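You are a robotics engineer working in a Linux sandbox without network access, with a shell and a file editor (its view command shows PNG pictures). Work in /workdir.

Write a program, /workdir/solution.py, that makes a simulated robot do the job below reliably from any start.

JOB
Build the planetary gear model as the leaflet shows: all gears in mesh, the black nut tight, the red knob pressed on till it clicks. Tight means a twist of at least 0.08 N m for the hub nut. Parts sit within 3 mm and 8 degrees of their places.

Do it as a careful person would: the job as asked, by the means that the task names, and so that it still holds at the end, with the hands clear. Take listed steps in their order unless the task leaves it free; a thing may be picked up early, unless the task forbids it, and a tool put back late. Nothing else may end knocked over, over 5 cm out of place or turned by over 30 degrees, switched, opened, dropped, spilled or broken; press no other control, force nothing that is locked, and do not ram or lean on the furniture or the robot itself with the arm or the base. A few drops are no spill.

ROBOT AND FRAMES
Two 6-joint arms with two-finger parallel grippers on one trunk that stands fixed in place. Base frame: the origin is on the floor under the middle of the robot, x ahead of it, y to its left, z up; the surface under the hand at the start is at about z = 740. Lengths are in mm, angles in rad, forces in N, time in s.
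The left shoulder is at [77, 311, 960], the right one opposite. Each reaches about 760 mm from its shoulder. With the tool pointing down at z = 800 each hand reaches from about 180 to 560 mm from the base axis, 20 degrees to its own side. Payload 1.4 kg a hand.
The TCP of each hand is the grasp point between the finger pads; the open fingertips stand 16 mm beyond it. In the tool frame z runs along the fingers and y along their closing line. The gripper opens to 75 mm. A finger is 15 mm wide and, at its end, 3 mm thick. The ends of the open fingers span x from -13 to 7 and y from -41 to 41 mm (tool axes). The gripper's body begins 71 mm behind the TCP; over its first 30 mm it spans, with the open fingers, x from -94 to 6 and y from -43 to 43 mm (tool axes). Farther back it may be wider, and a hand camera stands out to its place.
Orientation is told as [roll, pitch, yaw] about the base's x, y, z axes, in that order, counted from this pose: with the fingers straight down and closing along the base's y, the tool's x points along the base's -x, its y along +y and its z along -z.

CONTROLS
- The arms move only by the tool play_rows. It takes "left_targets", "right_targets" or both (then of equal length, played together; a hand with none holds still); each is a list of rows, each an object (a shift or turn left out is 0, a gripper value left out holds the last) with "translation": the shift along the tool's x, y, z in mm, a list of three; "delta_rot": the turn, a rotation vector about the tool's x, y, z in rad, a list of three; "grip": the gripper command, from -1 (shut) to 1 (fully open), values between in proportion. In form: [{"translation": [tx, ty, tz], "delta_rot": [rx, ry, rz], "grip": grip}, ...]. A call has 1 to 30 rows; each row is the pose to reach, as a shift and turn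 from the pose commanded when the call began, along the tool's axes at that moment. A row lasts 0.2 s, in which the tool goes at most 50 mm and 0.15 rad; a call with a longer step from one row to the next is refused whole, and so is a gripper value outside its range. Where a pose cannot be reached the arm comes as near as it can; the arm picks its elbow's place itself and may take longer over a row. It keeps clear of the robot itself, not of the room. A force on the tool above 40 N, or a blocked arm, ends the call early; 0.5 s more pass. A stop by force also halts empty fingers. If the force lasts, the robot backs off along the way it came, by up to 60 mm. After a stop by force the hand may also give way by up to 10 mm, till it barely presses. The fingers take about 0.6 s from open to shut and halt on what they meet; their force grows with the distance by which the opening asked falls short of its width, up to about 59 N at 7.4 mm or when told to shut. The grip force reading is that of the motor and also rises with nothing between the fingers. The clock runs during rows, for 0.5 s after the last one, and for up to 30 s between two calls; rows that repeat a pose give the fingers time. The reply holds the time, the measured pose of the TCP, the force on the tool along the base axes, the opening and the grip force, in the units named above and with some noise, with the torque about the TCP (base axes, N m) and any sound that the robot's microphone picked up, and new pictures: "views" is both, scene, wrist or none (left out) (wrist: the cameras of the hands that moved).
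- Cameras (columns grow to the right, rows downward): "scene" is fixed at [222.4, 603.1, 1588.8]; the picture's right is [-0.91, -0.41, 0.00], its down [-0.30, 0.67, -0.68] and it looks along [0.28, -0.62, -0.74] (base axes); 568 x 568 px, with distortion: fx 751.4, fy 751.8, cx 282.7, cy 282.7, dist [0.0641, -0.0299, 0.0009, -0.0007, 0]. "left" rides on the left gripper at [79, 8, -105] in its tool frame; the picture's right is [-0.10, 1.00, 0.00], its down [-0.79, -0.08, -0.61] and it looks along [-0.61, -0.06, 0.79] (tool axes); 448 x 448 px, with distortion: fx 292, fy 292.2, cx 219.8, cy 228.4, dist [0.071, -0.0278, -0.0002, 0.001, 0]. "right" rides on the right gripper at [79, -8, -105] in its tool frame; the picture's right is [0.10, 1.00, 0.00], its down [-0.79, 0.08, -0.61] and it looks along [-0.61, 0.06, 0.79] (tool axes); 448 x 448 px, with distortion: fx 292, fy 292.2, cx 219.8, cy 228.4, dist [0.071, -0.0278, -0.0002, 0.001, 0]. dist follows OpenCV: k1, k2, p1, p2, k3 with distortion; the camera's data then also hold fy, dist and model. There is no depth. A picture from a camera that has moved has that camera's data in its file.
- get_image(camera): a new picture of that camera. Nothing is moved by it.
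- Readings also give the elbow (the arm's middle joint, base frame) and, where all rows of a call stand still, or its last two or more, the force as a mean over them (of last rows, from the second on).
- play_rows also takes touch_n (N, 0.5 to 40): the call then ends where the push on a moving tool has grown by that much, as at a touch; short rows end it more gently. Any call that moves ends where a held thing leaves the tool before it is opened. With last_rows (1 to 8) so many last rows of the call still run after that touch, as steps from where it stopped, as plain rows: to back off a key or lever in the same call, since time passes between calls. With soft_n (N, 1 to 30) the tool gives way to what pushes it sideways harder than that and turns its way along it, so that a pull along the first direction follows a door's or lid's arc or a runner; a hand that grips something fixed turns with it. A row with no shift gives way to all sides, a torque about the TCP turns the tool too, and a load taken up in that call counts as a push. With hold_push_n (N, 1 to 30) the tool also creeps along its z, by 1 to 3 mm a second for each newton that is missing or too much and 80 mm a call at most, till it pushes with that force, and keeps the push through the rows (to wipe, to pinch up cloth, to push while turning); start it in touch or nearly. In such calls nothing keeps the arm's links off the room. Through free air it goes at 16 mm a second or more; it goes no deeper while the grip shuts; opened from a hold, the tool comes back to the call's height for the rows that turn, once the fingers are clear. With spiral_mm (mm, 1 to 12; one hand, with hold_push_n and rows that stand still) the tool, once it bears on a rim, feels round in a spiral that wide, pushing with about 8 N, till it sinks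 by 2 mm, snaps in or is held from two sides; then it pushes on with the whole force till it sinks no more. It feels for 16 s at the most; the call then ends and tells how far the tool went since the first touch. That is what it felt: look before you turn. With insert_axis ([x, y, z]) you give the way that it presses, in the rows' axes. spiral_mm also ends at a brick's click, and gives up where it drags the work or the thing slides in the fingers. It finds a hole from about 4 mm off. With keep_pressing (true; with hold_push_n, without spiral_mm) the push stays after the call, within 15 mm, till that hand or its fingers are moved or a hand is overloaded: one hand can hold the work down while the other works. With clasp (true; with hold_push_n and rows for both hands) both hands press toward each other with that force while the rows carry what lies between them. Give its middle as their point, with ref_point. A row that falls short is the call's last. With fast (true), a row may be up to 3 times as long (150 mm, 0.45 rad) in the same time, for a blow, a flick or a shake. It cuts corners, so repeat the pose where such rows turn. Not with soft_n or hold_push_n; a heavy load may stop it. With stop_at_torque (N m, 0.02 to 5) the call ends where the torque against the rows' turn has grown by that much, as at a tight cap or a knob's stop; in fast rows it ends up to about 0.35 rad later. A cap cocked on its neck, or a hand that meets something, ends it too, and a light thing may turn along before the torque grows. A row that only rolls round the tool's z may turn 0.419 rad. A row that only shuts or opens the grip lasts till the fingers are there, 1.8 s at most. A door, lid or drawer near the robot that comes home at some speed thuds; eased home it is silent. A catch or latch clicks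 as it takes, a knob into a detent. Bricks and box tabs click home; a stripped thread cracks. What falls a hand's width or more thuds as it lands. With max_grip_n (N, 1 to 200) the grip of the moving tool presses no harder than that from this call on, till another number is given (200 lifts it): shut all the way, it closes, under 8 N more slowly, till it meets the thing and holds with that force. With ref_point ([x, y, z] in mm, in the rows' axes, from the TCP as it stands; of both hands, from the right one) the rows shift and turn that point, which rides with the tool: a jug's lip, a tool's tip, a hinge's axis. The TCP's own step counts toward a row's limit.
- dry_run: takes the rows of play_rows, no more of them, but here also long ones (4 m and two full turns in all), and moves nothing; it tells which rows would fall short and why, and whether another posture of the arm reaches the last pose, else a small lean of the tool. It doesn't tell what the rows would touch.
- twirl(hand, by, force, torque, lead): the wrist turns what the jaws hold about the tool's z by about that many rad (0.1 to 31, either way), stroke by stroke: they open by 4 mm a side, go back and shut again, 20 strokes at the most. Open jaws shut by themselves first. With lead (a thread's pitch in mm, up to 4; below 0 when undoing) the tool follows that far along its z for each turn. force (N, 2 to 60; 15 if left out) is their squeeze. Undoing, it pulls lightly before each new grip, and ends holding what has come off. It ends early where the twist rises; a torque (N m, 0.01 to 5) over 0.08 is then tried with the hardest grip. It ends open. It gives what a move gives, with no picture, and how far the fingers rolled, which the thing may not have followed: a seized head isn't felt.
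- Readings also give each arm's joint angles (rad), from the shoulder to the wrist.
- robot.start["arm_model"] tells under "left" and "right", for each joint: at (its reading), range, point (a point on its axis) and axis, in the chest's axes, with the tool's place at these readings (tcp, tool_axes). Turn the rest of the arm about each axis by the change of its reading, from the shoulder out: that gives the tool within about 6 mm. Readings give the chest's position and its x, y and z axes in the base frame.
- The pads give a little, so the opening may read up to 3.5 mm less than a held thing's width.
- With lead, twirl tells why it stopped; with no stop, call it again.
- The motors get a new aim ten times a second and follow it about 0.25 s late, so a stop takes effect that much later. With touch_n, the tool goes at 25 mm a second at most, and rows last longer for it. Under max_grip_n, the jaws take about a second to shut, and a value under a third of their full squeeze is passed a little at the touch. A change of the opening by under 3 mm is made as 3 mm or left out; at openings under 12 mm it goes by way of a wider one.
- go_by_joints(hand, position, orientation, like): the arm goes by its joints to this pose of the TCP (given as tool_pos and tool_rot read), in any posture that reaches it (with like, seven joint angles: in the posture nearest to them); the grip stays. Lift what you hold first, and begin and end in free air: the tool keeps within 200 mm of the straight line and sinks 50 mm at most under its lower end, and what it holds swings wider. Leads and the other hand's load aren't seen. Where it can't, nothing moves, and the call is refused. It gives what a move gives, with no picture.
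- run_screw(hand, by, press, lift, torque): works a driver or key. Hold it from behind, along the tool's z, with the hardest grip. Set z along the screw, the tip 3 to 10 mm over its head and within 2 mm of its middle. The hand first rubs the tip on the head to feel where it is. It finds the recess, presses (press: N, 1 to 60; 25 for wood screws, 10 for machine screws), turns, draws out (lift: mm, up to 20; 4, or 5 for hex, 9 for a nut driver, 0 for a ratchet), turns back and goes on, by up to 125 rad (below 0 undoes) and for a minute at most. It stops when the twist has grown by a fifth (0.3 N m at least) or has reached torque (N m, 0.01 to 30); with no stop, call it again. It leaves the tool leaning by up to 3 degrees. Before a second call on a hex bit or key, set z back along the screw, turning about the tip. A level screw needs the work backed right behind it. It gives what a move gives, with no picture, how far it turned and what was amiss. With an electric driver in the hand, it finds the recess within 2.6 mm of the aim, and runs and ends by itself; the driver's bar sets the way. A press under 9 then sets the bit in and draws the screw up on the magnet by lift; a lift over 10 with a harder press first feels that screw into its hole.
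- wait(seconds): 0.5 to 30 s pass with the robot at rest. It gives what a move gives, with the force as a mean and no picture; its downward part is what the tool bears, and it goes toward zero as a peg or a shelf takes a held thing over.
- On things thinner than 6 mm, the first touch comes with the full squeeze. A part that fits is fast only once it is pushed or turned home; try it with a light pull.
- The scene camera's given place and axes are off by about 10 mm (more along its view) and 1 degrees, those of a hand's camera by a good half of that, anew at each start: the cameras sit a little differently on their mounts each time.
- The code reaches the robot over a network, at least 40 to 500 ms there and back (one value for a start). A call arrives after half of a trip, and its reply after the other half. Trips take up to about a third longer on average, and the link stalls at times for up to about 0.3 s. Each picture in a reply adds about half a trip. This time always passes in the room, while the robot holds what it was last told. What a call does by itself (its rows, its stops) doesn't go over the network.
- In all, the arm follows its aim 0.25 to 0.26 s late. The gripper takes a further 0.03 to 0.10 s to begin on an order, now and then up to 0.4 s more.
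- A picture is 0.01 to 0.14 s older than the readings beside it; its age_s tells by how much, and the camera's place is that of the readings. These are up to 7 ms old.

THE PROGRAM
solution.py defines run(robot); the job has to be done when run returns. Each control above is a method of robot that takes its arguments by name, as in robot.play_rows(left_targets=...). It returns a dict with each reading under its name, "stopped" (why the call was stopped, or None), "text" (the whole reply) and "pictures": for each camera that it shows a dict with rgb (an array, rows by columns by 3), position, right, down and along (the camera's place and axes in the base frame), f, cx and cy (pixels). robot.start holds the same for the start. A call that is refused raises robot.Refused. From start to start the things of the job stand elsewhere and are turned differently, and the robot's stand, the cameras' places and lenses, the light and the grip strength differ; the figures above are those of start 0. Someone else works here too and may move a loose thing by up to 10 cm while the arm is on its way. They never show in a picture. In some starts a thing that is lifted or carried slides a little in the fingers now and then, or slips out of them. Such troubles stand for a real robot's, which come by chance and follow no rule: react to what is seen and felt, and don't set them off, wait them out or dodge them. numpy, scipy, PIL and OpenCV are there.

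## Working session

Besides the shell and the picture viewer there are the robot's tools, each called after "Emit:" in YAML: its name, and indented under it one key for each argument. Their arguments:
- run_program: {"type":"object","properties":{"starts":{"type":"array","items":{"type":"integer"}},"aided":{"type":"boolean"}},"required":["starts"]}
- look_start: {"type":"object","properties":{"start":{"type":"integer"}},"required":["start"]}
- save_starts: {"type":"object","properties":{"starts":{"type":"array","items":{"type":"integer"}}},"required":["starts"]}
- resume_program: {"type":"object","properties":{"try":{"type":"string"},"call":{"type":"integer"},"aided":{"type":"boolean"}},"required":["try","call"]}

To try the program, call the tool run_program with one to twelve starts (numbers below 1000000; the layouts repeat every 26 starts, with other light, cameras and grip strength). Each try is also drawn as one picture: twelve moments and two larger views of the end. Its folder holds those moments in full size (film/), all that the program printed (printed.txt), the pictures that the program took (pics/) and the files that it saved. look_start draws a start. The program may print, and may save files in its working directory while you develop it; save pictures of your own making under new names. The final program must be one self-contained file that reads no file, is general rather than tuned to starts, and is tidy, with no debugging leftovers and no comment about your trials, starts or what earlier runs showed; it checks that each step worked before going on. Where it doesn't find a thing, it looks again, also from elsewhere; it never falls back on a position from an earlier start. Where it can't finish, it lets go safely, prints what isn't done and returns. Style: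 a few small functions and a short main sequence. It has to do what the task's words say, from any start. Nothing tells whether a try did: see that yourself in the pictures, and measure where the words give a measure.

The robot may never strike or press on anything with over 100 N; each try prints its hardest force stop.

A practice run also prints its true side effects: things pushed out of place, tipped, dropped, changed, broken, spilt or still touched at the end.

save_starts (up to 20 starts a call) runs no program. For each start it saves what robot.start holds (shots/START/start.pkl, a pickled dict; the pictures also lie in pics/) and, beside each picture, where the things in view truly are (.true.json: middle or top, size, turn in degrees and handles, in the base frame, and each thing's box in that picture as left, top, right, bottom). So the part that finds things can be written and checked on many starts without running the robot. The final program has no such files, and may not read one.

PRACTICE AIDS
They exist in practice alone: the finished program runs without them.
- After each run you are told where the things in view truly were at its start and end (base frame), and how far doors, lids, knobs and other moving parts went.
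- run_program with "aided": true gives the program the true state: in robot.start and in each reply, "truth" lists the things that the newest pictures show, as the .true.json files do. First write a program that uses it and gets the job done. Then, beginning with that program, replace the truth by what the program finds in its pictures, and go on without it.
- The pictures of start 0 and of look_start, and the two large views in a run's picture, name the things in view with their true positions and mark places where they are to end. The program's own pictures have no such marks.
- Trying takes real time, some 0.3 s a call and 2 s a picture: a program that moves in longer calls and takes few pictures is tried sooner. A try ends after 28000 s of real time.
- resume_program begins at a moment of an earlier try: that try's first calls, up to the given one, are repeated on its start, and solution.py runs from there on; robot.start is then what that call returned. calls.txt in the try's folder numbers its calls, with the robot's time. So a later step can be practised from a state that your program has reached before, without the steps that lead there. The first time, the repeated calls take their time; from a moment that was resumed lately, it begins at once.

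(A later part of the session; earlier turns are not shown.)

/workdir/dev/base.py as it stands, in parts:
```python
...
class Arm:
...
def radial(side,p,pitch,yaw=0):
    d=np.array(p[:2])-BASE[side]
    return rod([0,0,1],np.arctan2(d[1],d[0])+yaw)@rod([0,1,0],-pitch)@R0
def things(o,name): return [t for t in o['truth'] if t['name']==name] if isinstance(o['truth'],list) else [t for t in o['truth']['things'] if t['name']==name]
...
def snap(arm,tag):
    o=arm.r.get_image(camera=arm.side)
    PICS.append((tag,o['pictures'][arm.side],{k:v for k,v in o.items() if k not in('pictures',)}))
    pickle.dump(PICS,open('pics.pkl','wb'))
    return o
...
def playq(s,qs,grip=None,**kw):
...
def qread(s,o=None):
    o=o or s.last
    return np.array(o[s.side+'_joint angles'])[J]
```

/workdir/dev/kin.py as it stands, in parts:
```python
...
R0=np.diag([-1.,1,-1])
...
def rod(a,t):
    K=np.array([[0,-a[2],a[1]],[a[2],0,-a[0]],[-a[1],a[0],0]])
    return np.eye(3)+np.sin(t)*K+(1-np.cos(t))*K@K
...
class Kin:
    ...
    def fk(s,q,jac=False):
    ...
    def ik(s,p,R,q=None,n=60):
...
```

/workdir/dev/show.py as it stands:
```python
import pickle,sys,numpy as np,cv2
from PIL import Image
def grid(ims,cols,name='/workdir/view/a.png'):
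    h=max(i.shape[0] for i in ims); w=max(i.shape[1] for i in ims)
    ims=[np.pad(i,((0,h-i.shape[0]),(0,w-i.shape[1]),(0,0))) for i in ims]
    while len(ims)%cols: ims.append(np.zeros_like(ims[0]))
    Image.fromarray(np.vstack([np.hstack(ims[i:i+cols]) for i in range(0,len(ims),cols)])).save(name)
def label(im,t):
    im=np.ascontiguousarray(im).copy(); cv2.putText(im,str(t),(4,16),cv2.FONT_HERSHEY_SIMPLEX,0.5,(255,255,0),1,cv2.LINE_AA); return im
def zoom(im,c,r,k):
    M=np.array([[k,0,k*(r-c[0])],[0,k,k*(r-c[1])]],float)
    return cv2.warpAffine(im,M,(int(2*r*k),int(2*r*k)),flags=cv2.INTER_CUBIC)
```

Emit:
run_program:
  starts: [0,1]
  aided: true

```text
start 0: the program ran to its end; ended at 152 s after 57 calls; force stops 0; side effects: none; picture: runs/007_start0/film.png
truly, at the start (base frame, mm): gear base middle [521.0, -78.0, 772.0], turned 89.0 degrees; ball bearing middle [460.0, 162.0, 755.0], turned -90.0 degrees; planet gear middle [659.0, -18.0, 748.0], turned -6.0 degrees; ball bearing middle [460.0, 110.0, 755.0], turned -90.0 degrees; planet gear middle [393.0, 223.0, 748.0], turned -34.0 degrees; ball bearing middle [460.0, 58.0, 755.0], turned -90.0 degrees; planet gear middle [543.0, 252.0, 748.0], turned 46.0 degrees; sun gear middle [646.0, 237.0, 758.0], turned 27.0 degrees; ring gear middle [529.0, -305.0, 747.0], turned -88.0 degrees; three-armed keeper middle [571.0, 97.0, 744.0], turned 71.0 degrees; crank arm middle [283.0, -109.0, 750.0], turned 23.0 degrees; hub nut middle [353.0, -162.0, 747.0], turned 11.0 degrees; crank knob middle [333.0, -370.0, 749.0], turned -165.0 degrees
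truly, at the end (base frame, mm): gear base middle [521.0, -78.0, 772.0], turned 89.0 degrees; ball bearing middle [460.0, 162.0, 755.0], turned -90.0 degrees; planet gear middle [659.0, -18.0, 748.0], turned -6.0 degrees; ball bearing middle [460.0, 110.0, 755.0], turned -90.0 degrees; planet gear middle [393.0, 223.0, 748.0], turned -34.0 degrees; ball bearing middle [460.0, 58.0, 755.0], turned -90.0 degrees; planet gear middle [543.0, 252.0, 748.0], turned 46.0 degrees; sun gear middle [646.0, 237.0, 758.0], turned 27.0 degrees; ring gear middle [529.0, -305.0, 747.0], turned -88.0 degrees; three-armed keeper middle [571.0, 97.0, 744.0], turned 71.0 degrees; crank arm middle [283.0, -109.0, 750.0], turned 23.0 degrees; hub nut middle [353.0, -162.0, 747.0], turned 11.0 degrees; crank knob middle [333.0, -370.0, 749.0], turned -165.0 degrees
go right [ 450. -400.  850.] [ 0.  -0.1 -0.3] -> [446.1, -393.2, 854.4] [0.007, -0.051, -0.264] [-7.4, 2.3, -0.1] None 2.6
[-251.1  708.2 1377.1 1006.3 1570.8   -0.1]
dither1.5 t 24.8 mean [-2.2 -1.4 -4.1 -0.2 -2.2  0.1] std [2.5 6.3 3.1 4.7 5.  5.9] pos [-1.2  0.9 -1.4] [2.1 1.5 2.8]
dither2.5 t 47.1 mean [-1.  -8.3 -5.  -0.9 -3.9 -1.2] std [2.9 4.6 8.3 6.3 3.3 4.1] pos [-2.6  0.5 -4.1] [1.3 1.5 2. ]
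dither4 t 69.4 mean [-1.3 -1.6 -4.6 -0.1 -3.7 -1.6] std [2.6 3.8 6.2 5.6 1.1 2.6] pos [-1.6  0.2 -1.4] [0.9 1.  1.3]
dither2row t 99.7 mean [ 0.8  0.3 -6.  -0.7 -1.1 -1.6] std [1.4 5.7 6.9 5.2 1.1 2. ] pos [-2.1 -0.1 -1.2] [1.  0.7 1.2]
stroke1 t 112.3 mean [  8.5  23.  -21.1 -14.7  17.1  15.3] std [2.1 8.1 8.3 4.9 1.1 3.1] pos [-7.7  0.7  4.8] [1.1 0.7 1.8]
stroke3 t 128.2 mean [  8.3  23.5 -21.  -11.6  14.8  12.3] std [1.6 2.5 6.8 5.1 1.8 1. ] pos [-7.   0.3  4.8] [0.9 0.8 0.8]
stroke8 t 152.0 mean [  8.6  22.8 -19.2 -11.7  14.1  12. ] std [1.7 2.7 3.3 3.7 2.4 1.3] pos [-6.5  0.1  5.2] [0.5 0.5 0.5]

start 1: the program ran to its end; ended at 166 s after 57 calls; force stops 0; side effects: none; picture: runs/007_start1/film.png
truly, at the start (base frame, mm): gear base middle [354.0, -185.0, 772.0], turned -160.0 degrees; ball bearing middle [460.0, 112.0, 755.0], turned -90.0 degrees; planet gear middle [630.0, -82.0, 748.0], turned 90.0 degrees; ball bearing middle [460.0, 60.0, 755.0], turned -90.0 degrees; planet gear middle [559.0, 204.0, 748.0], turned -173.0 degrees; ball bearing middle [460.0, 8.0, 755.0], turned -90.0 degrees; planet gear middle [369.0, 7.0, 748.0], turned -162.0 degrees; sun gear middle [363.0, 162.0, 758.0], turned 169.0 degrees; ring gear middle [587.0, -298.0, 747.0], turned 30.0 degrees; three-armed keeper middle [601.0, 50.0, 744.0], turned 107.0 degrees; crank arm middle [712.0, -482.0, 750.0], turned 15.0 degrees; hub nut middle [625.0, -170.0, 747.0], turned 130.0 degrees; crank knob middle [528.0, -121.0, 749.0], turned 139.0 degrees
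truly, at the end (base frame, mm): gear base middle [354.0, -185.0, 772.0], turned -160.0 degrees; ball bearing middle [460.0, 112.0, 755.0], turned -90.0 degrees; planet gear middle [630.0, -82.0, 748.0], turned 90.0 degrees; ball bearing middle [460.0, 60.0, 755.0], turned -90.0 degrees; planet gear middle [559.0, 204.0, 748.0], turned -173.0 degrees; ball bearing middle [460.0, 8.0, 755.0], turned -90.0 degrees; planet gear middle [369.0, 7.0, 748.0], turned -162.0 degrees; sun gear middle [363.0, 162.0, 758.0], turned 169.0 degrees; ring gear middle [587.0, -298.0, 747.0], turned 30.0 degrees; three-armed keeper middle [601.0, 50.0, 744.0], turned 107.0 degrees; crank arm middle [712.0, -482.0, 750.0], turned 15.0 degrees; hub nut middle [625.0, -170.0, 747.0], turned 130.0 degrees; crank knob middle [528.0, -121.0, 749.0], turned 139.0 degrees; leaflet middle [809.0, -144.0, 873.0], turned -91.0 degrees
go right [ 450. -400.  850.] [-0.  -0.1 -0.3] -> [442.2, -400.4, 852.4] [-0.017, -0.04, -0.263] [-8.3, 2.4, -0.1] None 2.1
[-251.   708.2 1377.  1006.5 1570.8   -0. ]
dither1.5 t 26.8 mean [-0.6 -4.5 -5.6  0.9 -9.3  1. ] std [2.8 6.5 8.3 4.7 1.7 5.7] pos [-2.3 -0.8 -2.9] [3.1 1.3 3.3]
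dither2.5 t 51.0 mean [-1.4 -8.8 -6.7  1.7 -3.8 -1.7] std [3.3 1.9 6.6 3.6 4.5 4.1] pos [-2.5  0.7 -4.7] [1.4 1.3 1.2]
dither4 t 75.5 mean [-2.  -1.2 -9.9  3.  -4.5 -1. ] std [1.7 3.5 4.8 3.1 1.1 2.1] pos [-2.6  0.6 -2.7] [0.6 0.7 1.2]
dither2row t 107.8 mean [ 0.7 -5.7 -5.3  1.1 -2.4 -0.3] std [2.  3.7 2.9 1.8 1.6 1.8] pos [-2.2  0.  -3.4] [0.5 0.5 1.1]
stroke1 t 122.5 mean [  5.1  26.5 -22.9 -16.4  16.8  12.5] std [2.3 3.4 7.1 4.4 1.7 2.9] pos [-7.9  2.3  5.7] [1.  1.1 1.1]
stroke3 t 140.4 mean [  4.8  26.3 -26.3  -9.5  14.9  12.4] std [2.3 2.9 5.4 4.4 1.9 3.3] pos [-7.4  1.8  4.7] [0.8 1.1 0.4]
stroke8 t 166.3 mean [  8.8  23.5 -19.8 -13.3  15.7  14. ] std [1.5 2.1 4.4 2.4 1.3 0.8] pos [-6.9  0.3  5.2] [1.  0.3 0.5]
```

```bash
cd /workdir; cat runs/00[78]*/printed.txt
```

```text
go right [ 450. -400.  850.] [ 0.  -0.1 -0.3] -> [446.1, -393.2, 854.4] [0.007, -0.051, -0.264] [-7.4, 2.3, -0.1] None 2.6
[-251.1  708.2 1377.1 1006.3 1570.8   -0.1]
dither1.5 t 24.8 mean [-2.2 -1.4 -4.1 -0.2 -2.2  0.1] std [2.5 6.3 3.1 4.7 5.  5.9] pos [-1.2  0.9 -1.4] [2.1 1.5 2.8]
dither2.5 t 47.1 mean [-1.  -8.3 -5.  -0.9 -3.9 -1.2] std [2.9 4.6 8.3 6.3 3.3 4.1] pos [-2.6  0.5 -4.1] [1.3 1.5 2. ]
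dither4 t 69.4 mean [-1.3 -1.6 -4.6 -0.1 -3.7 -1.6] std [2.6 3.8 6.2 5.6 1.1 2.6] pos [-1.6  0.2 -1.4] [0.9 1.  1.3]
dither2row t 99.7 mean [ 0.8  0.3 -6.  -0.7 -1.1 -1.6] std [1.4 5.7 6.9 5.2 1.1 2. ] pos [-2.1 -0.1 -1.2] [1.  0.7 1.2]
stroke1 t 112.3 mean [  8.5  23.  -21.1 -14.7  17.1  15.3] std [2.1 8.1 8.3 4.9 1.1 3.1] pos [-7.7  0.7  4.8] [1.1 0.7 1.8]
stroke3 t 128.2 mean [  8.3  23.5 -21.  -11.6  14.8  12.3] std [1.6 2.5 6.8 5.1 1.8 1. ] pos [-7.   0.3  4.8] [0.9 0.8 0.8]
stroke8 t 152.0 mean [  8.6  22.8 -19.2 -11.7  14.1  12. ] std [1.7 2.7 3.3 3.7 2.4 1.3] pos [-6.5  0.1  5.2] [0.5 0.5 0.5]
go right [ 450. -400.  850.] [-0.  -0.1 -0.3] -> [442.2, -400.4, 852.4] [-0.017, -0.04, -0.263] [-8.3, 2.4, -0.1] None 2.1
[-251.   708.2 1377.  1006.5 1570.8   -0. ]
dither1.5 t 26.8 mean [-0.6 -4.5 -5.6  0.9 -9.3  1. ] std [2.8 6.5 8.3 4.7 1.7 5.7] pos [-2.3 -0.8 -2.9] [3.1 1.3 3.3]
dither2.5 t 51.0 mean [-1.4 -8.8 -6.7  1.7 -3.8 -1.7] std [3.3 1.9 6.6 3.6 4.5 4.1] pos [-2.5  0.7 -4.7] [1.4 1.3 1.2]
dither4 t 75.5 mean [-2.  -1.2 -9.9  3.  -4.5 -1. ] std [1.7 3.5 4.8 3.1 1.1 2.1] pos [-2.6  0.6 -2.7] [0.6 0.7 1.2]
dither2row t 107.8 mean [ 0.7 -5.7 -5.3  1.1 -2.4 -0.3] std [2.  3.7 2.9 1.8 1.6 1.8] pos [-2.2  0.  -3.4] [0.5 0.5 1.1]
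stroke1 t 122.5 mean [  5.1  26.5 -22.9 -16.4  16.8  12.5] std [2.3 3.4 7.1 4.4 1.7 2.9] pos [-7.9  2.3  5.7] [1.  1.1 1.1]
stroke3 t 140.4 mean [  4.8  26.3 -26.3  -9.5  14.9  12.4] std [2.3 2.9 5.4 4.4 1.9 3.3] pos [-7.4  1.8  4.7] [0.8 1.1 0.4]
stroke8 t 166.3 mean [  8.8  23.5 -19.8 -13.3  15.7  14. ] std [1.5 2.1 4.4 2.4 1.3 0.8] pos [-6.9  0.3  5.2] [1.  0.3 0.5]
```

```bash
cd /workdir; cat >> dev/base.py <<'EOF'
LAG=np.array([8.5,24,20,12,15,12.5])/1000
def track(s,p,R,n=None,grip=None,hold=1,**kw):
    """straight Cartesian move with per-joint friction feedforward"""
    q=qread(s); p0,R0_=s.k.fk(q); p=np.array(p,float)
    rv=Rot.from_matrix(R@R0_.T).as_rotvec()
    n=n or max(3,int(np.ceil(max(np.linalg.norm(p-p0)/25,np.linalg.norm(rv)/0.1))))
    qs=[]; lag=np.zeros(6)
    for k in range(1,n+1):
        qn,e=s.k.ik(p0+(p-p0)*k/n,Rot.from_rotvec(rv*k/n).as_matrix()@R0_,q)
        lag=np.clip(lag+(qn-q)*4,-LAG,LAG); q=qn; qs.append(q+lag)
    for i in range(0,n,26):
        o=playq(s,qs[i:i+26]+([qs[-1]]*hold if i+26>=n else []),grip=grip,fast=True,**kw)
    print('track',s.side,np.round(p,1),'ikerr %.1f'%e,'->',o[s.side+'_tool_pos'],o[s.side+'_ft_force'],o[s.side+'_opening'],o['stopped'],o['time'])
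    return o
def grip(s,g,**kw):
    s.grip=g
    o=s.r.play_rows(**{s.side+'_targets':[dict(grip=g)]*2},**kw); s.last=o
    print('grip',g,o[s.side+'_opening'],o[s.side+'_gripper_force'],o['time']); return o
def extra(o):
    return [l for l in o['text'].split('\n') if not l.startswith(('time','left_','right_','chest','left joints','right joints'))]
EOF
cat > dev/exp4.py <<'EOF'
def run(robot):
    r=Arm(robot,'right'); l=Arm(robot,'left')
    b=np.array([521,-78,772.])
    for i in range(5):
        R=radial('right',b,0.25)
        track(r,[b[0],b[1],835],R); robot.wait(seconds=2); o=snap(r,'base')
        nb=np.array(things(o,'gear base')[0]['centre'])
        if np.linalg.norm(nb-b)<2: break
        b=nb
    track(r,[b[0],b[1],790],R); snap(r,'base')
    print(robot.wait(seconds=1)['text'])
    grip(r,-1); snap(r,'base')
    track(r,[b[0],b[1],815],R); print(robot.wait(seconds=1)['text']); snap(r,'base')
    R=radial('right',[360,-10],0.25)
    track(r,[360,-10,830],R); snap(r,'base')
    track(r,[360,-10,788],R); grip(r,0.2); track(r,[360,-10,880],R); grip(r,1); snap(r,'base')
    Rv=rod([1,0,0],np.radians(55))@rod([0,0,1],np.radians(90))@R0
    track(r,[330,-130,900],radial('right',[330,-130],0))
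    Rv=rod([0,0,1],np.radians(70))@rod([0,1,0],-np.radians(60))@R0
    def show(tag,P,z,pitch):
        R=radial('left',P,pitch)
        track(l,[P[0],P[1],830],R); track(l,[P[0],P[1],z],R); snap(l,tag); grip(l,-1); snap(l,tag)
        track(l,[P[0],P[1],880],R); snap(l,tag)
        Rs=rod([0,0,1],np.radians(-75))@rod([0,1,0],-np.radians(75))@R0
        track(l,[330,60,960],Rs); snap(l,tag)
        track(r,[300,0,935],Rv); snap(r,tag+' under')
        track(r,[300,-20,900],Rv); snap(r,tag+' under')
        track(r,[300,-100,920],Rv)
        track(l,[P[0],P[1],880],R); track(l,[P[0],P[1],z+1],R); grip(l,1); track(l,[P[0],P[1],860],R)
    track(r,[300,-100,920],Rv)
    show('planet',[393,223],760,0)
    show('bearing',[460,162],767,0)
    show('sun',[646,237],770,0.55)
    show('keeper',[571,97],758,0.3)
EOF
cat dev/kin.py dev/base.py dev/exp4.py > solution.py
```

```text
(no output)
```

Emit:
run_program:
  starts: [0]
  aided: true

```text
start 0: the program ran to its end; ended at 130 s after 92 calls; force stops 0; side effects: none; picture: runs/008_start0/film.png
truly, at the start (base frame, mm): gear base middle [521.0, -78.0, 772.0], turned 89.0 degrees; ball bearing middle [460.0, 162.0, 755.0], turned -90.0 degrees; planet gear middle [659.0, -18.0, 748.0], turned -6.0 degrees; ball bearing middle [460.0, 110.0, 755.0], turned -90.0 degrees; planet gear middle [393.0, 223.0, 748.0], turned -34.0 degrees; ball bearing middle [460.0, 58.0, 755.0], turned -90.0 degrees; planet gear middle [543.0, 252.0, 748.0], turned 46.0 degrees; sun gear middle [646.0, 237.0, 758.0], turned 27.0 degrees; ring gear middle [529.0, -305.0, 747.0], turned -88.0 degrees; three-armed keeper middle [571.0, 97.0, 744.0], turned 71.0 degrees; crank arm middle [283.0, -109.0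, 750.0], turned 23.0 degrees; hub nut middle [353.0, -162.0, 747.0], turned 11.0 degrees; crank knob middle [333.0, -370.0, 749.0], turned -165.0 degrees
truly, at the end (base frame, mm): 
kerr 0.0 -> [296.8, -22.3, 894.0] [-1.1, 1.2, 3.5] 75.0 None 67.7
track right [ 300. -100.  920.] ikerr 0.0 -> [300.6, -99.1, 923.3] [3.0, 3.0, 0.3] 75.0 None 69.3
track left [460. 162. 880.] ikerr 0.0 -> [463.4, 164.1, 878.2] [-10.2, 3.7, -2.8] 20.9 None 73.3
track left [460. 162. 768.] ikerr 0.0 -> [450.8, 163.5, 769.1] [0.1, 0.4, 5.8] 20.9 None 75.1
grip 1 75.0 0.1 77.3
track left [460. 162. 860.] ikerr 0.0 -> [460.0, 163.0, 858.5] [-0.7, -0.3, -2.4] 75.0 None 78.9
track left [646. 237. 830.] ikerr 0.0 -> [644.6, 238.7, 830.2] [-13.5, 0.9, -0.5] 75.0 None 81.5
track left [646. 237. 770.] ikerr 0.0 -> [641.7, 235.5, 764.5] [-1.6, 0.6, 2.5] 75.0 None 82.9
grip -1 39.8 58.7 84.6
track left [646. 237. 880.] ikerr 0.0 -> [647.8, 238.7, 867.9] [-1.6, -0.9, -4.2] 39.8 None 86.5
track left [330.  60. 960.] ikerr 0.0 -> [326.7, 61.8, 956.1] [5.0, -0.6, 0.0] 39.8 None 90.6
track right [300.   0. 935.] ikerr 0.0 -> [298.2, -1.0, 929.7] [-2.6, -4.4, -0.6] 75.0 None 92.3
track right [300. -20. 900.] ikerr 0.0 -> [296.1, -23.5, 894.4] [-0.4, 1.4, 4.1] 75.0 None 93.9
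track right [ 300. -100.  920.] ikerr 0.0 -> [300.7, -102.3, 924.7] [2.3, 3.9, -0.3] 75.0 None 95.6
track left [646. 237. 880.] ikerr 0.0 -> [648.3, 238.4, 880.8] [-16.1, 1.4, -0.8] 39.8 None 99.3
track left [646. 237. 771.] ikerr 0.0 -> [641.6, 235.2, 766.3] [0.3, -0.1, 2.3] 39.8 None 101.1
grip 1 74.8 0.0 102.5
track left [646. 237. 860.] ikerr 0.0 -> [648.4, 239.8, 856.3] [0.5, -0.7, -4.1] 74.8 None 104.1
track left [571.  97. 830.] ikerr 0.0 -> [571.3, 92.3, 830.1] [-10.9, 4.6, 0.5] 74.8 None 106.3
track left [571.  97. 758.] ikerr 0.0 -> [567.1, 101.4, 760.1] [-0.3, -1.4, 7.1] 74.8 None 107.7
grip -1 16.5 58.8 109.2
track left [571.  97. 880.] ikerr 11.2 -> [566.0, 98.4, 869.8] [0.8, 1.2, -3.3] 16.3 None 111.1
track left [330.  60. 960.] ikerr 0.0 -> [327.1, 60.0, 955.7] [5.3, -2.3, -0.5] 16.3 None 114.8
track right [300.   0. 935.] ikerr 0.0 -> [300.0, -0.7, 929.2] [-3.4, -3.7, 0.3] 75.0 None 116.8
track right [300. -20. 900.] ikerr 0.0 -> [298.4, -23.0, 890.6] [0.2, 1.7, 3.5] 75.0 None 118.2
track right [ 300. -100.  920.] ikerr 0.0 -> [300.8, -101.7, 920.9] [2.7, 3.6, 0.6] 75.0 None 120.0
track left [571.  97. 880.] ikerr 11.2 -> [566.4, 101.3, 875.2] [-7.8, 2.9, -0.6] 16.3 None 123.8
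track left [571.  97. 759.] ikerr 0.0 -> [564.9, 97.5, 758.9] [-11.4, 5.6, 6.0] 16.5 None 125.5
grip 1 74.6 0.1 128.2
track left [571.  97. 860.] ikerr 6.9 -> [563.2, 101.1, 833.5] [-2.5, -0.3, -1.4] 74.8 None 130.0
```

```bash
cd /workdir; grep -v '^left_\|^chest\|joints allow' runs/008*/printed.txt | cut -c1-200; cd dev;  python3 -c "
from show import *
P=pickle.load(open('../runs/008_start0/pics.pkl','rb'))
grid([label(p['rgb'][:320],f'{i} {t}') for i,(t,p,o) in enumerate(P)],5,'/workdir/view/b.png')
"
```

```text
track right [521. -78. 835.] ikerr 0.0 -> [520.0, -77.3, 835.0] [-10.8, -4.4, -0.7] 75.0 None 3.0
track right [521. -78. 790.] ikerr 0.0 -> [513.9, -80.5, 795.1] [1.0, 1.8, 6.6] 74.8 None 7.0
time: 8.7
right_tool_pos: [513.9, -80.5, 795.1]
right_tool_rot: [0.0, -0.229, 0.45]
right_ft_force: [0.5, 2.4, 5.3]
right_mean force: [0.74, 1.47, 6.42]
right_torque: [-0.16, -0.02, -0.12]
right_opening: 74.8
right_gripper_force: 0.1
right_joint angles: [0.45, 1.033, 0.0, 1.002, 0.878, 1.571, 0.002]
right_elbow: [281.8, -191.8, 1095.2]
grip -1 7.3 58.9 10.3
track right [521. -78. 815.] ikerr 0.0 -> [507.2, -83.6, 798.3] [-7.9, -4.3, -9.3] 7.3 None 11.8
time: 13.4
right_tool_pos: [507.1, -83.6, 798.4]
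right_tool_rot: [0.0, -0.198, 0.452]
right_ft_force: [-8.6, -4.6, -9.5]
right_mean force: [-7.89, -4.65, -9.28]
right_torque: [0.07, -0.01, 0.06]
right_opening: 7.3
right_gripper_force: 59.3
right_joint angles: [0.45, 1.03, 0.0, 0.995, 0.92, 1.571, -0.002]
right_elbow: [282.1, -193.2, 1096.2]
track right [360. -10. 830.] ikerr 0.0 -> [345.3, -22.1, 804.0] [5.2, 5.0, -10.0] 7.3 None 15.7
track right [360. -10. 788.] ikerr 0.0 -> [344.1, -25.9, 793.5] [-1.9, -0.9, 10.7] 7.3 None 17.2
grip 0.2 45.1 0.0 18.5
track right [360. -10. 880.] ikerr 0.0 -> [361.0, -8.4, 879.6] [-0.1, -1.2, -3.3] 45.1 None 20.1
grip 1 75.0 0.1 21.3
track right [ 330. -130.  900.] ikerr 0.0 -> [327.6, -129.5, 899.1] [3.8, 3.3, -0.1] 75.0 None 23.4
track right [ 300. -100.  920.] ikerr 0.0 -> [298.1, -101.8, 917.9] [3.7, 2.9, 1.3] 75.0 None 26.8
track left [393. 223. 830.] ikerr 0.0 -> [391.2, 220.4, 828.0] [-5.5, 2.3, 0.3] 75.0 None 30.0
track left [393. 223. 760.] ikerr 0.0 -> [387.3, 225.7, 758.0] [0.0, -1.7, 1.9] 75.0 None 31.4
grip -1 39.6 59.1 32.9
track left [393. 223. 880.] ikerr 0.0 -> [392.8, 220.0, 880.2] [-0.2, 0.3, -2.6] 39.6 None 34.7
track left [330.  60. 960.] ikerr 0.0 -> [325.7, 62.2, 950.3] [1.2, 1.4, 3.2] 39.6 None 39.0
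track right [300.   0. 935.] ikerr 0.0 -> [297.7, -0.1, 929.7] [-3.7, -4.9, 0.7] 75.0 None 40.9
track right [300. -20. 900.] ikerr 0.0 -> [294.8, -22.4, 890.9] [-0.1, 1.0, 3.5] 75.0 None 42.4
track right [ 300. -100.  920.] ikerr 0.0 -> [301.1, -100.1, 923.4] [2.0, 4.0, -0.4] 75.0 None 44.1
track left [393. 223. 880.] ikerr 0.0 -> [392.8, 224.8, 877.8] [-7.7, 0.7, -1.9] 39.6 None 48.3
track left [393. 223. 761.] ikerr 0.0 -> [382.8, 223.6, 758.1] [0.2, 0.9, 4.3] 39.6 None 50.1
grip 1 74.6 0.0 51.7
track left [393. 223. 860.] ikerr 0.0 -> [395.7, 223.5, 858.0] [-0.6, -0.7, -2.4] 74.6 None 53.5
track left [460. 162. 830.] ikerr 0.0 -> [459.0, 158.9, 828.9] [-9.9, 3.4, 0.0] 74.6 None 55.1
track left [460. 162. 767.] ikerr 0.0 -> [455.1, 163.0, 764.1] [-0.2, 0.5, 2.0] 74.6 None 56.5
grip -1 20.9 58.8 58.1
track left [460. 162. 880.] ikerr 0.0 -> [460.5, 161.7, 875.7] [-0.8, 0.8, -3.7] 20.9 None 60.2
track left [330.  60. 960.] ikerr 0.0 -> [328.3, 61.1, 957.6] [5.8, -0.9, 0.3] 20.9 None 64.3
track right [300.   0. 935.] ikerr 0.0 -> [298.4, 0.7, 929.1] [-3.0, -4.9, -0.1] 75.0 None 66.2
track right [300. -20. 900.] ikerr 0.0 -> [296.8, -22.3, 894.0] [-1.1, 1.2, 3.5] 75.0 None 67.7
track right [ 300. -100.  920.] ikerr 0.0 -> [300.6, -99.1, 923.3] [3.0, 3.0, 0.3] 75.0 None 69.3
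track left [460. 162. 880.] ikerr 0.0 -> [463.4, 164.1, 878.2] [-10.2, 3.7, -2.8] 20.9 None 73.3
track left [460. 162. 768.] ikerr 0.0 -> [450.8, 163.5, 769.1] [0.1, 0.4, 5.8] 20.9 None 75.1
grip 1 75.0 0.1 77.3
track left [460. 162. 860.] ikerr 0.0 -> [460.0, 163.0, 858.5] [-0.7, -0.3, -2.4] 75.0 None 78.9
track left [646. 237. 830.] ikerr 0.0 -> [644.6, 238.7, 830.2] [-13.5, 0.9, -0.5] 75.0 None 81.5
track left [646. 237. 770.] ikerr 0.0 -> [641.7, 235.5, 764.5] [-1.6, 0.6, 2.5] 75.0 None 82.9
grip -1 39.8 58.7 84.6
track left [646. 237. 880.] ikerr 0.0 -> [647.8, 238.7, 867.9] [-1.6, -0.9, -4.2] 39.8 None 86.5
track left [330.  60. 960.] ikerr 0.0 -> [326.7, 61.8, 956.1] [5.0, -0.6, 0.0] 39.8 None 90.6
track right [300.   0. 935.] ikerr 0.0 -> [298.2, -1.0, 929.7] [-2.6, -4.4, -0.6] 75.0 None 92.3
track right [300. -20. 900.] ikerr 0.0 -> [296.1, -23.5, 894.4] [-0.4, 1.4, 4.1] 75.0 None 93.9
track right [ 300. -100.  920.] ikerr 0.0 -> [300.7, -102.3, 924.7] [2.3, 3.9, -0.3] 75.0 None 95.6
track left [646. 237. 880.] ikerr 0.0 -> [648.3, 238.4, 880.8] [-16.1, 1.4, -0.8] 39.8 None 99.3
track left [646. 237. 771.] ikerr 0.0 -> [641.6, 235.2, 766.3] [0.3, -0.1, 2.3] 39.8 None 101.1
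grip 1 74.8 0.0 102.5
track left [646. 237. 860.] ikerr 0.0 -> [648.4, 239.8, 856.3] [0.5, -0.7, -4.1] 74.8 None 104.1
track left [571.  97. 830.] ikerr 0.0 -> [571.3, 92.3, 830.1] [-10.9, 4.6, 0.5] 74.8 None 106.3
track left [571.  97. 758.] ikerr 0.0 -> [567.1, 101.4, 760.1] [-0.3, -1.4, 7.1] 74.8 None 107.7
grip -1 16.5 58.8 109.2
track left [571.  97. 880.] ikerr 11.2 -> [566.0, 98.4, 869.8] [0.8, 1.2, -3.3] 16.3 None 111.1
track left [330.  60. 960.] ikerr 0.0 -> [327.1, 60.0, 955.7] [5.3, -2.3, -0.5] 16.3 None 114.8
track right [300.   0. 935.] ikerr 0.0 -> [300.0, -0.7, 929.2] [-3.4, -3.7, 0.3] 75.0 None 116.8
track right [300. -20. 900.] ikerr 0.0 -> [298.4, -23.0, 890.6] [0.2, 1.7, 3.5] 75.0 None 118.2
track right [ 300. -100.  920.] ikerr 0.0 -> [300.8, -101.7, 920.9] [2.7, 3.6, 0.6] 75.0 None 120.0
track left [571.  97. 880.] ikerr 11.2 -> [566.4, 101.3, 875.2] [-7.8, 2.9, -0.6] 16.3 None 123.8
track left [571.  97. 759.] ikerr 0.0 -> [564.9, 97.5, 758.9] [-11.4, 5.6, 6.0] 16.5 None 125.5
grip 1 74.6 0.1 128.2
track left [571.  97. 860.] ikerr 6.9 -> [563.2, 101.1, 833.5] [-2.5, -0.3, -1.4] 74.8 None 130.0
```

View /workdir/view/b.png

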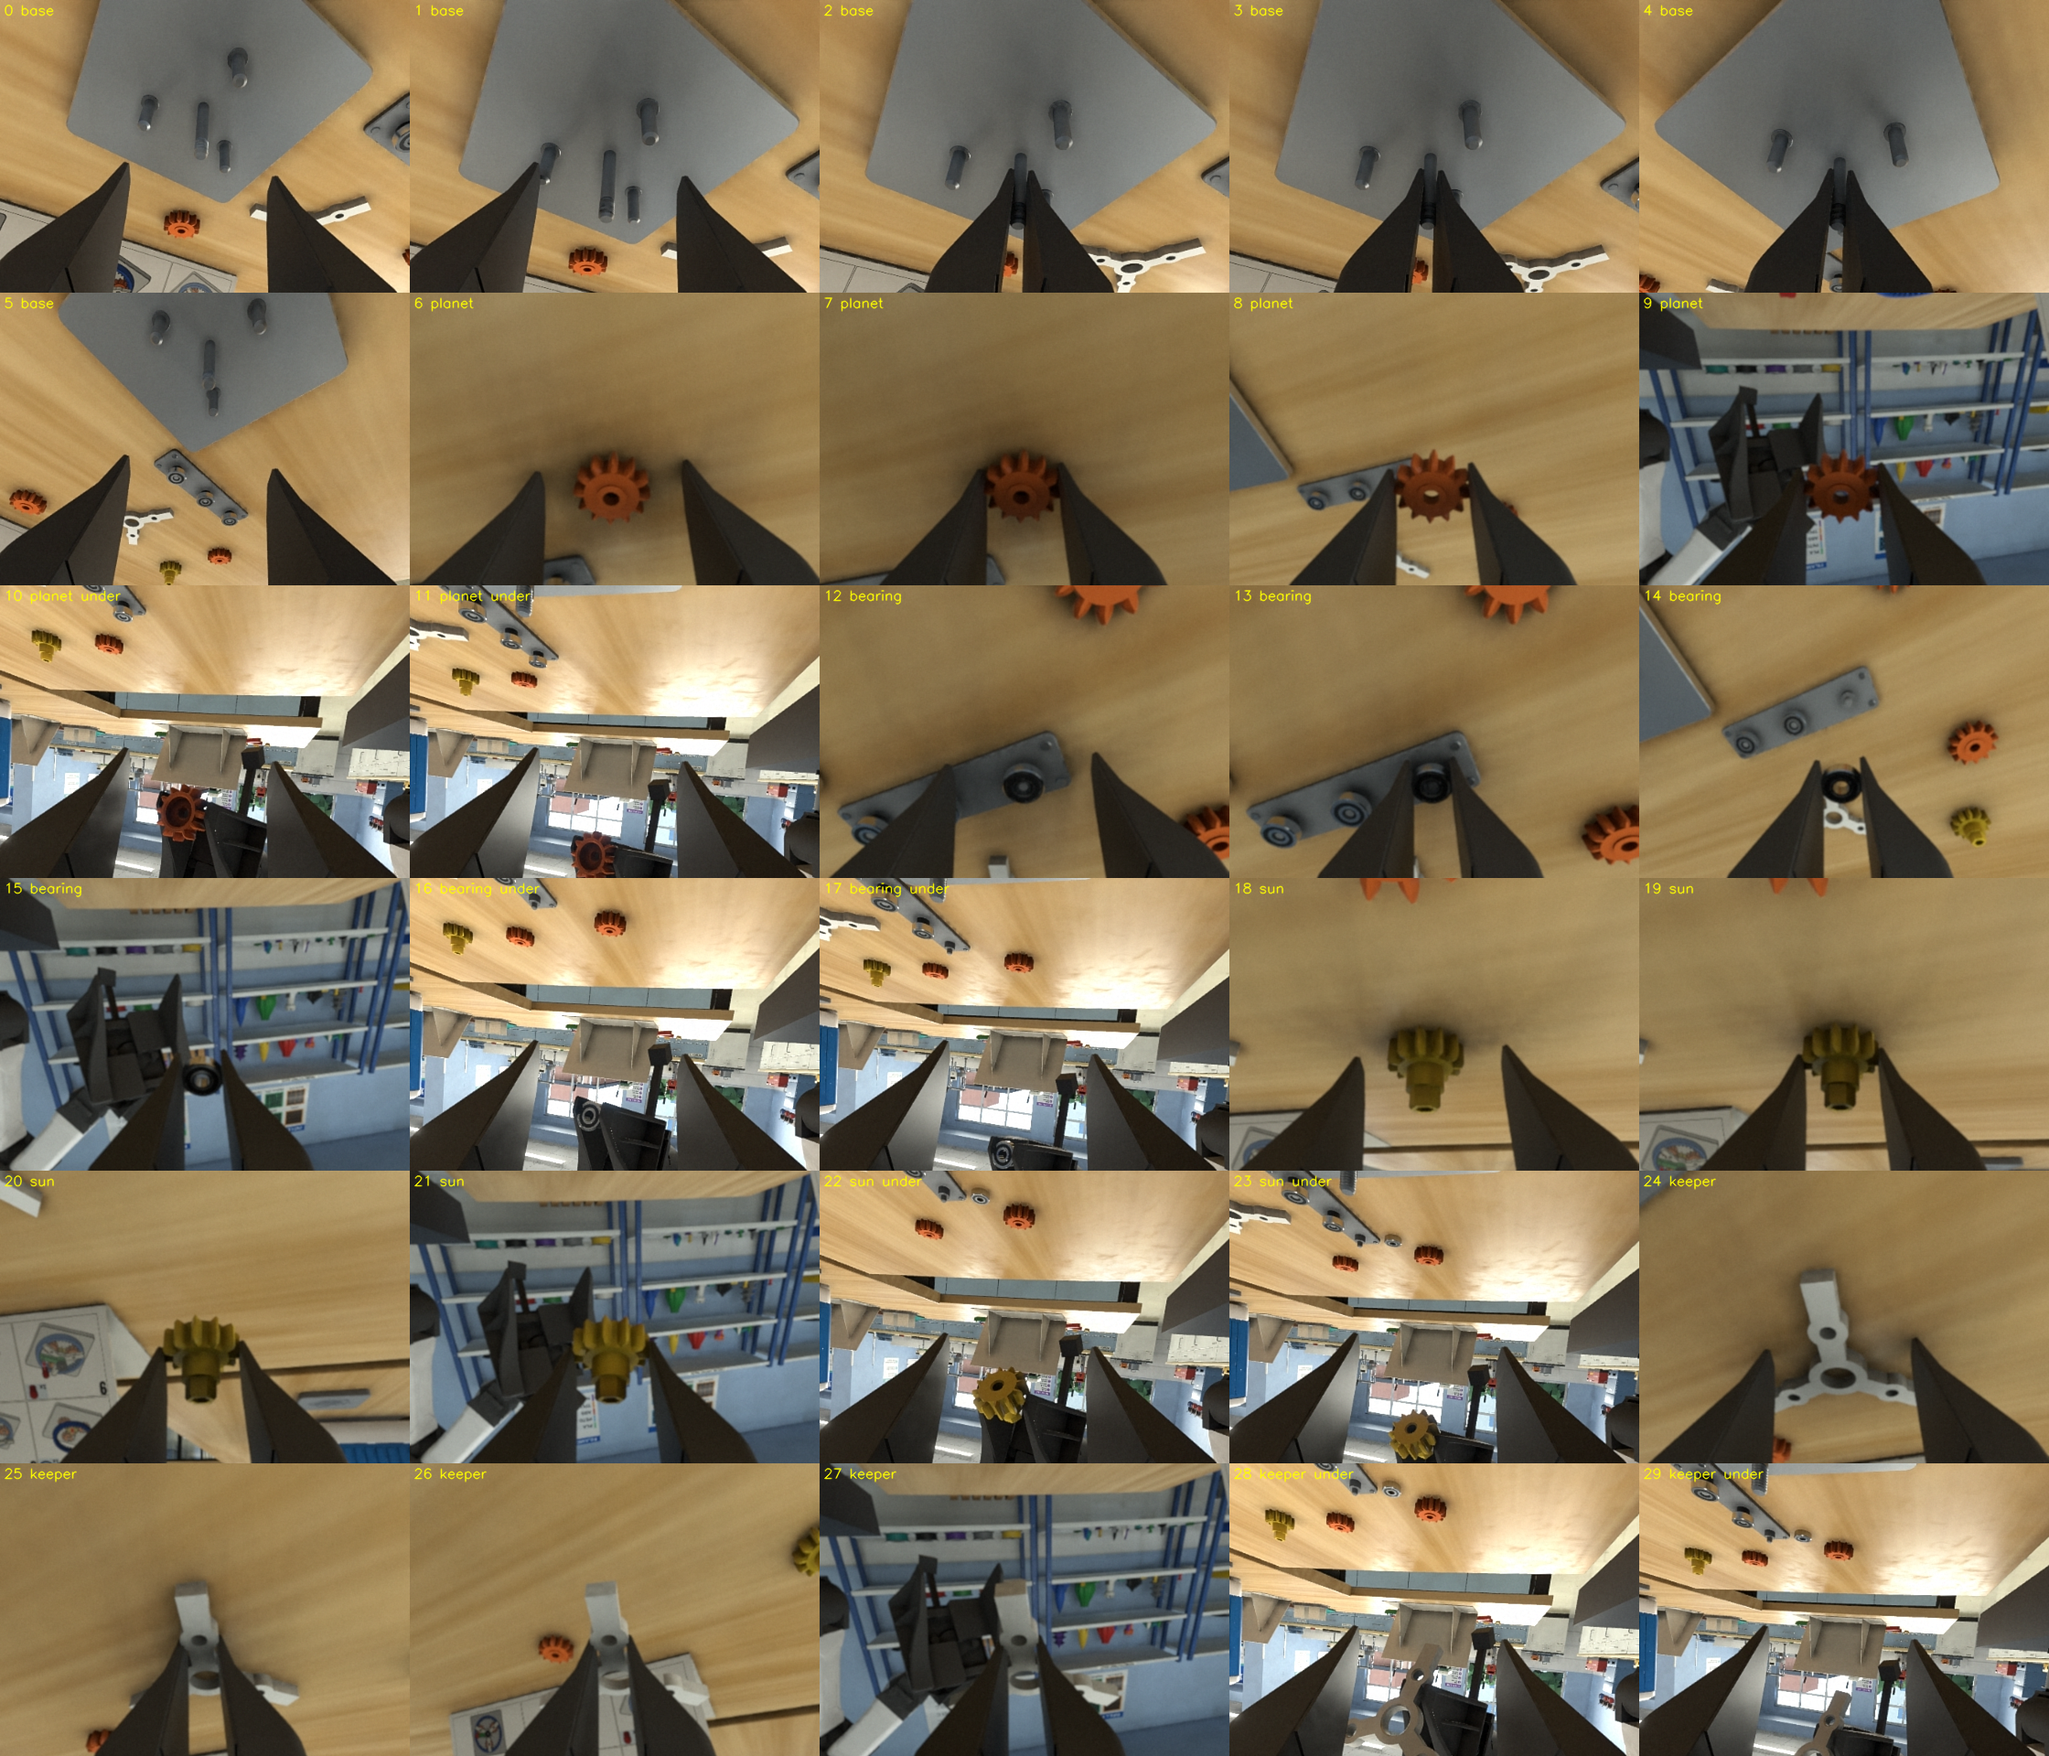

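```bash
cd /workdir/dev; python3 -c "
from show import *
P=pickle.load(open('../runs/008_start0/pics.pkl','rb'))
g=lambda im:(255*(im/255.)**0.55).astype(np.uint8)
Z=[(10,(200,250),42),(16,(197,260),28),(22,(197,245),42),(28,(190,250),70),(14,(222,220),35),(13,(222,220),35),(8,(222,212),50),(20,(220,205),55)]
grid([label(g(zoom(P[i][1]['rgb'],c,r,200/r)),P[i][0]) for i,c,r in Z],4,'/workdir/view/a.png')
for i in (5,14,17,22,29): print(i,[(t['name'],t['centre'],t['yaw'],t['tilt']) for t in P[i][2]['truth'] if t['name'] in ('gear base','ball bearing')])
"
```

```text
5 [('gear base', [349.0, -23.0, 776.0], 87.0, 2), ('ball bearing', [460.0, 162.0, 755.0], -90.0, 0), ('ball bearing', [460.0, 110.0, 755.0], -90.0, 0), ('ball bearing', [460.0, 58.0, 755.0], -90.0, 0)]
14 [('gear base', [349.0, -23.0, 776.0], 87.0, 2), ('ball bearing', [464.0, 160.0, 866.0], -90.0, 1), ('ball bearing', [460.0, 110.0, 755.0], -90.0, 0), ('ball bearing', [460.0, 58.0, 755.0], -90.0, 0)]
17 [('gear base', [349.0, -23.0, 776.0], 87.0, 2), ('ball bearing', [328.0, 56.0, 963.0], -160.0, 76), ('ball bearing', [460.0, 110.0, 755.0], -90.0, 0), ('ball bearing', [460.0, 58.0, 755.0], -90.0, 0)]
22 []
29 []
```

View /workdir/view/a.png

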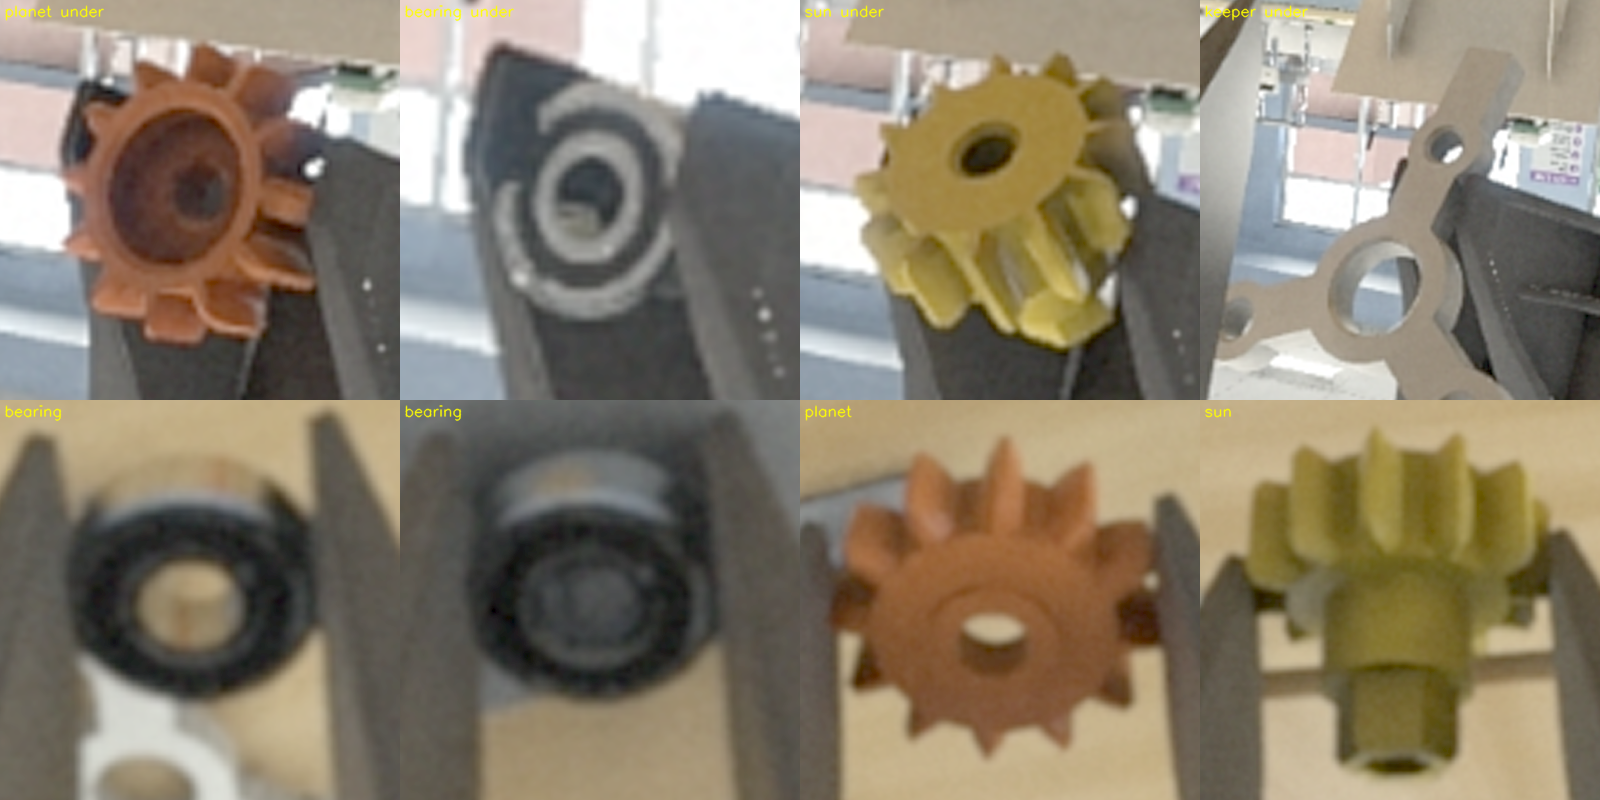

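Emit:
save_starts:
  starts: [26,27,28,29,32,36,39,47,54,55,80]

```text
shots/26: start.pkl, pics/000_scene.true.json, pics/000_right.true.json, pics/000_left.true.json
shots/27: start.pkl, pics/000_scene.true.json, pics/000_right.true.json, pics/000_left.true.json
shots/28: start.pkl, pics/000_scene.true.json, pics/000_right.true.json, pics/000_left.true.json
shots/29: start.pkl, pics/000_scene.true.json, pics/000_right.true.json, pics/000_left.true.json
shots/32: start.pkl, pics/000_scene.true.json, pics/000_right.true.json, pics/000_left.true.json
shots/36: start.pkl, pics/000_scene.true.json, pics/000_right.true.json, pics/000_left.true.json
shots/39: start.pkl, pics/000_scene.true.json, pics/000_right.true.json, pics/000_left.true.json
shots/47: start.pkl, pics/000_scene.true.json, pics/000_right.true.json, pics/000_left.true.json
shots/54: start.pkl, pics/000_scene.true.json, pics/000_right.true.json, pics/000_left.true.json
shots/55: start.pkl, pics/000_scene.true.json, pics/000_right.true.json, pics/000_left.true.json
shots/80: start.pkl, pics/000_scene.true.json, pics/000_right.true.json, pics/000_left.true.json
```

```bash
cd /workdir; python3 -c "
import json,pickle
for s in [26, 27, 28, 29, 32, 36, 39, 47, 54, 55, 80]:
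    t=json.load(open(f'shots/{s}/pics/000_scene.true.json'))['things']
    st=pickle.load(open(f'shots/{s}/start.pkl','rb'))
    print(s, s%26, 'L',st['left_tool_pos'],'R',st['right_tool_pos'], 'cam', st['pictures']['scene']['position'], st['pictures']['left']['f'])
    print('   ', '; '.join(f\"{x['name'].split()[0][:5]}{x['name'].split()[-1][:1]} {x['centre'][0]:.0f},{x['centre'][1]:.0f},{x['centre'][2]:.0f} y{x['yaw']:.0f} t{x['tilt']}\" for x in sorted(t,key=lambda x:x['name'])[:7]))
"
```

```text
26 0 L [301.3, 147.0, 1014.2] R [344.5, -191.9, 957.7] cam [  78.  -613.7 1405.5] 292.0
    ballb 460,162,755 y-90 t0; ballb 460,110,755 y-90 t0; ballb 460,58,755 y-90 t0; cranka 283,-109,750 y23 t0; crankk 333,-370,749 y-165 t90; gearb 521,-78,772 y89 t0; hubn 353,-162,747 y11 t0
27 1 L [319.1, 101.3, 959.3] R [318.0, -238.7, 956.7] cam [ 157.7  727.1 1084.5] 292.0
    ballb 460,112,755 y-90 t0; ballb 460,60,755 y-90 t0; ballb 460,8,755 y-90 t0; cranka 712,-482,750 y15 t0; crankk 528,-121,749 y139 t90; gearb 354,-185,772 y-160 t0; hubn 625,-170,747 y130 t0
28 2 L [282.1, 438.2, 955.4] R [321.7, -231.2, 1019.2] cam [ 202.1  565.5 1647. ] 292.0
    ballb 460,162,755 y-90 t0; ballb 460,126,752 y-92 t21; ballb 467,79,748 y-84 t0; cranka 488,-113,750 y100 t0; crankk 499,-275,749 y172 t90; gearb 355,-198,772 y115 t0; hubn 631,-384,747 y114 t0
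29 3 L [325.8, 221.3, 1005.3] R [254.8, -90.0, 1016.5] cam [ 305.6 -514.3 1577. ] 292.0
    ballb 466,299,752 y-85 t23; ballb 460,260,755 y-90 t0; ballb 460,208,755 y-90 t0; cranka 534,27,750 y146 t0; crankk 370,-220,749 y-80 t90; gearb 327,45,772 y162 t0; hubn 400,-107,747 y124 t0
32 6 L [292.0, 161.5, 1013.0] R [320.5, -78.9, 957.8] cam [  81.9 1016.6 1554. ] 292.0
    ballb 515,248,752 y-90 t23; ballb 510,210,755 y-90 t0; ballb 510,158,755 y-90 t0; cranka 461,-198,750 y-149 t0; crankk 585,-334,749 y-163 t90; gearb 635,28,772 y0 t0; hubn 473,3,747 y-32 t0
36 10 L [255.6, 475.2, 989.0] R [268.9, -450.3, 991.1] cam [ 203.9  589.7 1631. ] 292.0
    ballb 460,212,755 y-90 t0; ballb 460,160,755 y-90 t0; ballb 458,122,752 y-88 t24; cranka 508,-217,750 y-100 t0; crankk 399,-290,749 y-49 t90; gearb 386,-43,772 y106 t0; hubn 575,-209,747 y107 t0
39 13 L [326.0, 225.1, 956.1] R [283.5, -426.9, 952.0] cam [ 316.2  802.1 1191.8] 292.0
    ballb 461,198,752 y-91 t24; ballb 460,160,755 y-90 t0; ballb 460,108,755 y-90 t0; cranka 674,-38,750 y117 t0; crankk 385,-83,749 y-11 t90; gearb 527,-44,772 y-77 t0; hubn 492,-205,747 y99 t0
47 21 L [290.3, 412.9, 955.6] R [320.4, -278.6, 958.2] cam [ 175.8 -908.4 1182.3] 292.0
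    ballb 460,112,755 y-90 t0; ballb 460,59,755 y-85 t0; ballb 456,-6,752 y-89 t22; cranka 525,-474,750 y155 t0; crankk 644,-313,749 y63 t90; gearb 317,-180,772 y-160 t0; hubn 292,-389,747 y88 t0
54 2 L [279.6, 436.3, 956.5] R [368.0, -220.3, 957.2] cam [  26.3  679.2 1949.2] 292.0
    ballb 460,162,755 y-90 t0; ballb 460,126,752 y-92 t21; ballb 467,79,748 y-84 t0; cranka 488,-113,750 y100 t0; crankk 499,-275,749 y172 t90; gearb 355,-198,772 y115 t0; hubn 631,-384,747 y114 t0
55 3 L [329.8, 218.1, 995.6] R [311.7, -121.5, 995.6] cam [ 284.8  709.9 1556.5] 292.0
    ballb 466,299,752 y-85 t23; ballb 460,260,755 y-90 t0; ballb 460,208,755 y-90 t0; cranka 534,27,750 y146 t0; crankk 370,-220,749 y-80 t90; gearb 327,45,772 y162 t0; hubn 400,-107,747 y124 t0
80 2 L [278.6, 434.2, 955.8] R [351.7, -177.6, 957.2] cam [ 157.2  543.7 1645.3] 292.0
    ballb 460,162,755 y-90 t0; ballb 460,126,752 y-92 t21; ballb 467,79,748 y-84 t0; cranka 488,-113,750 y100 t0; crankk 499,-275,749 y172 t90; gearb 355,-198,772 y115 t0; hubn 631,-384,747 y114 t0
```

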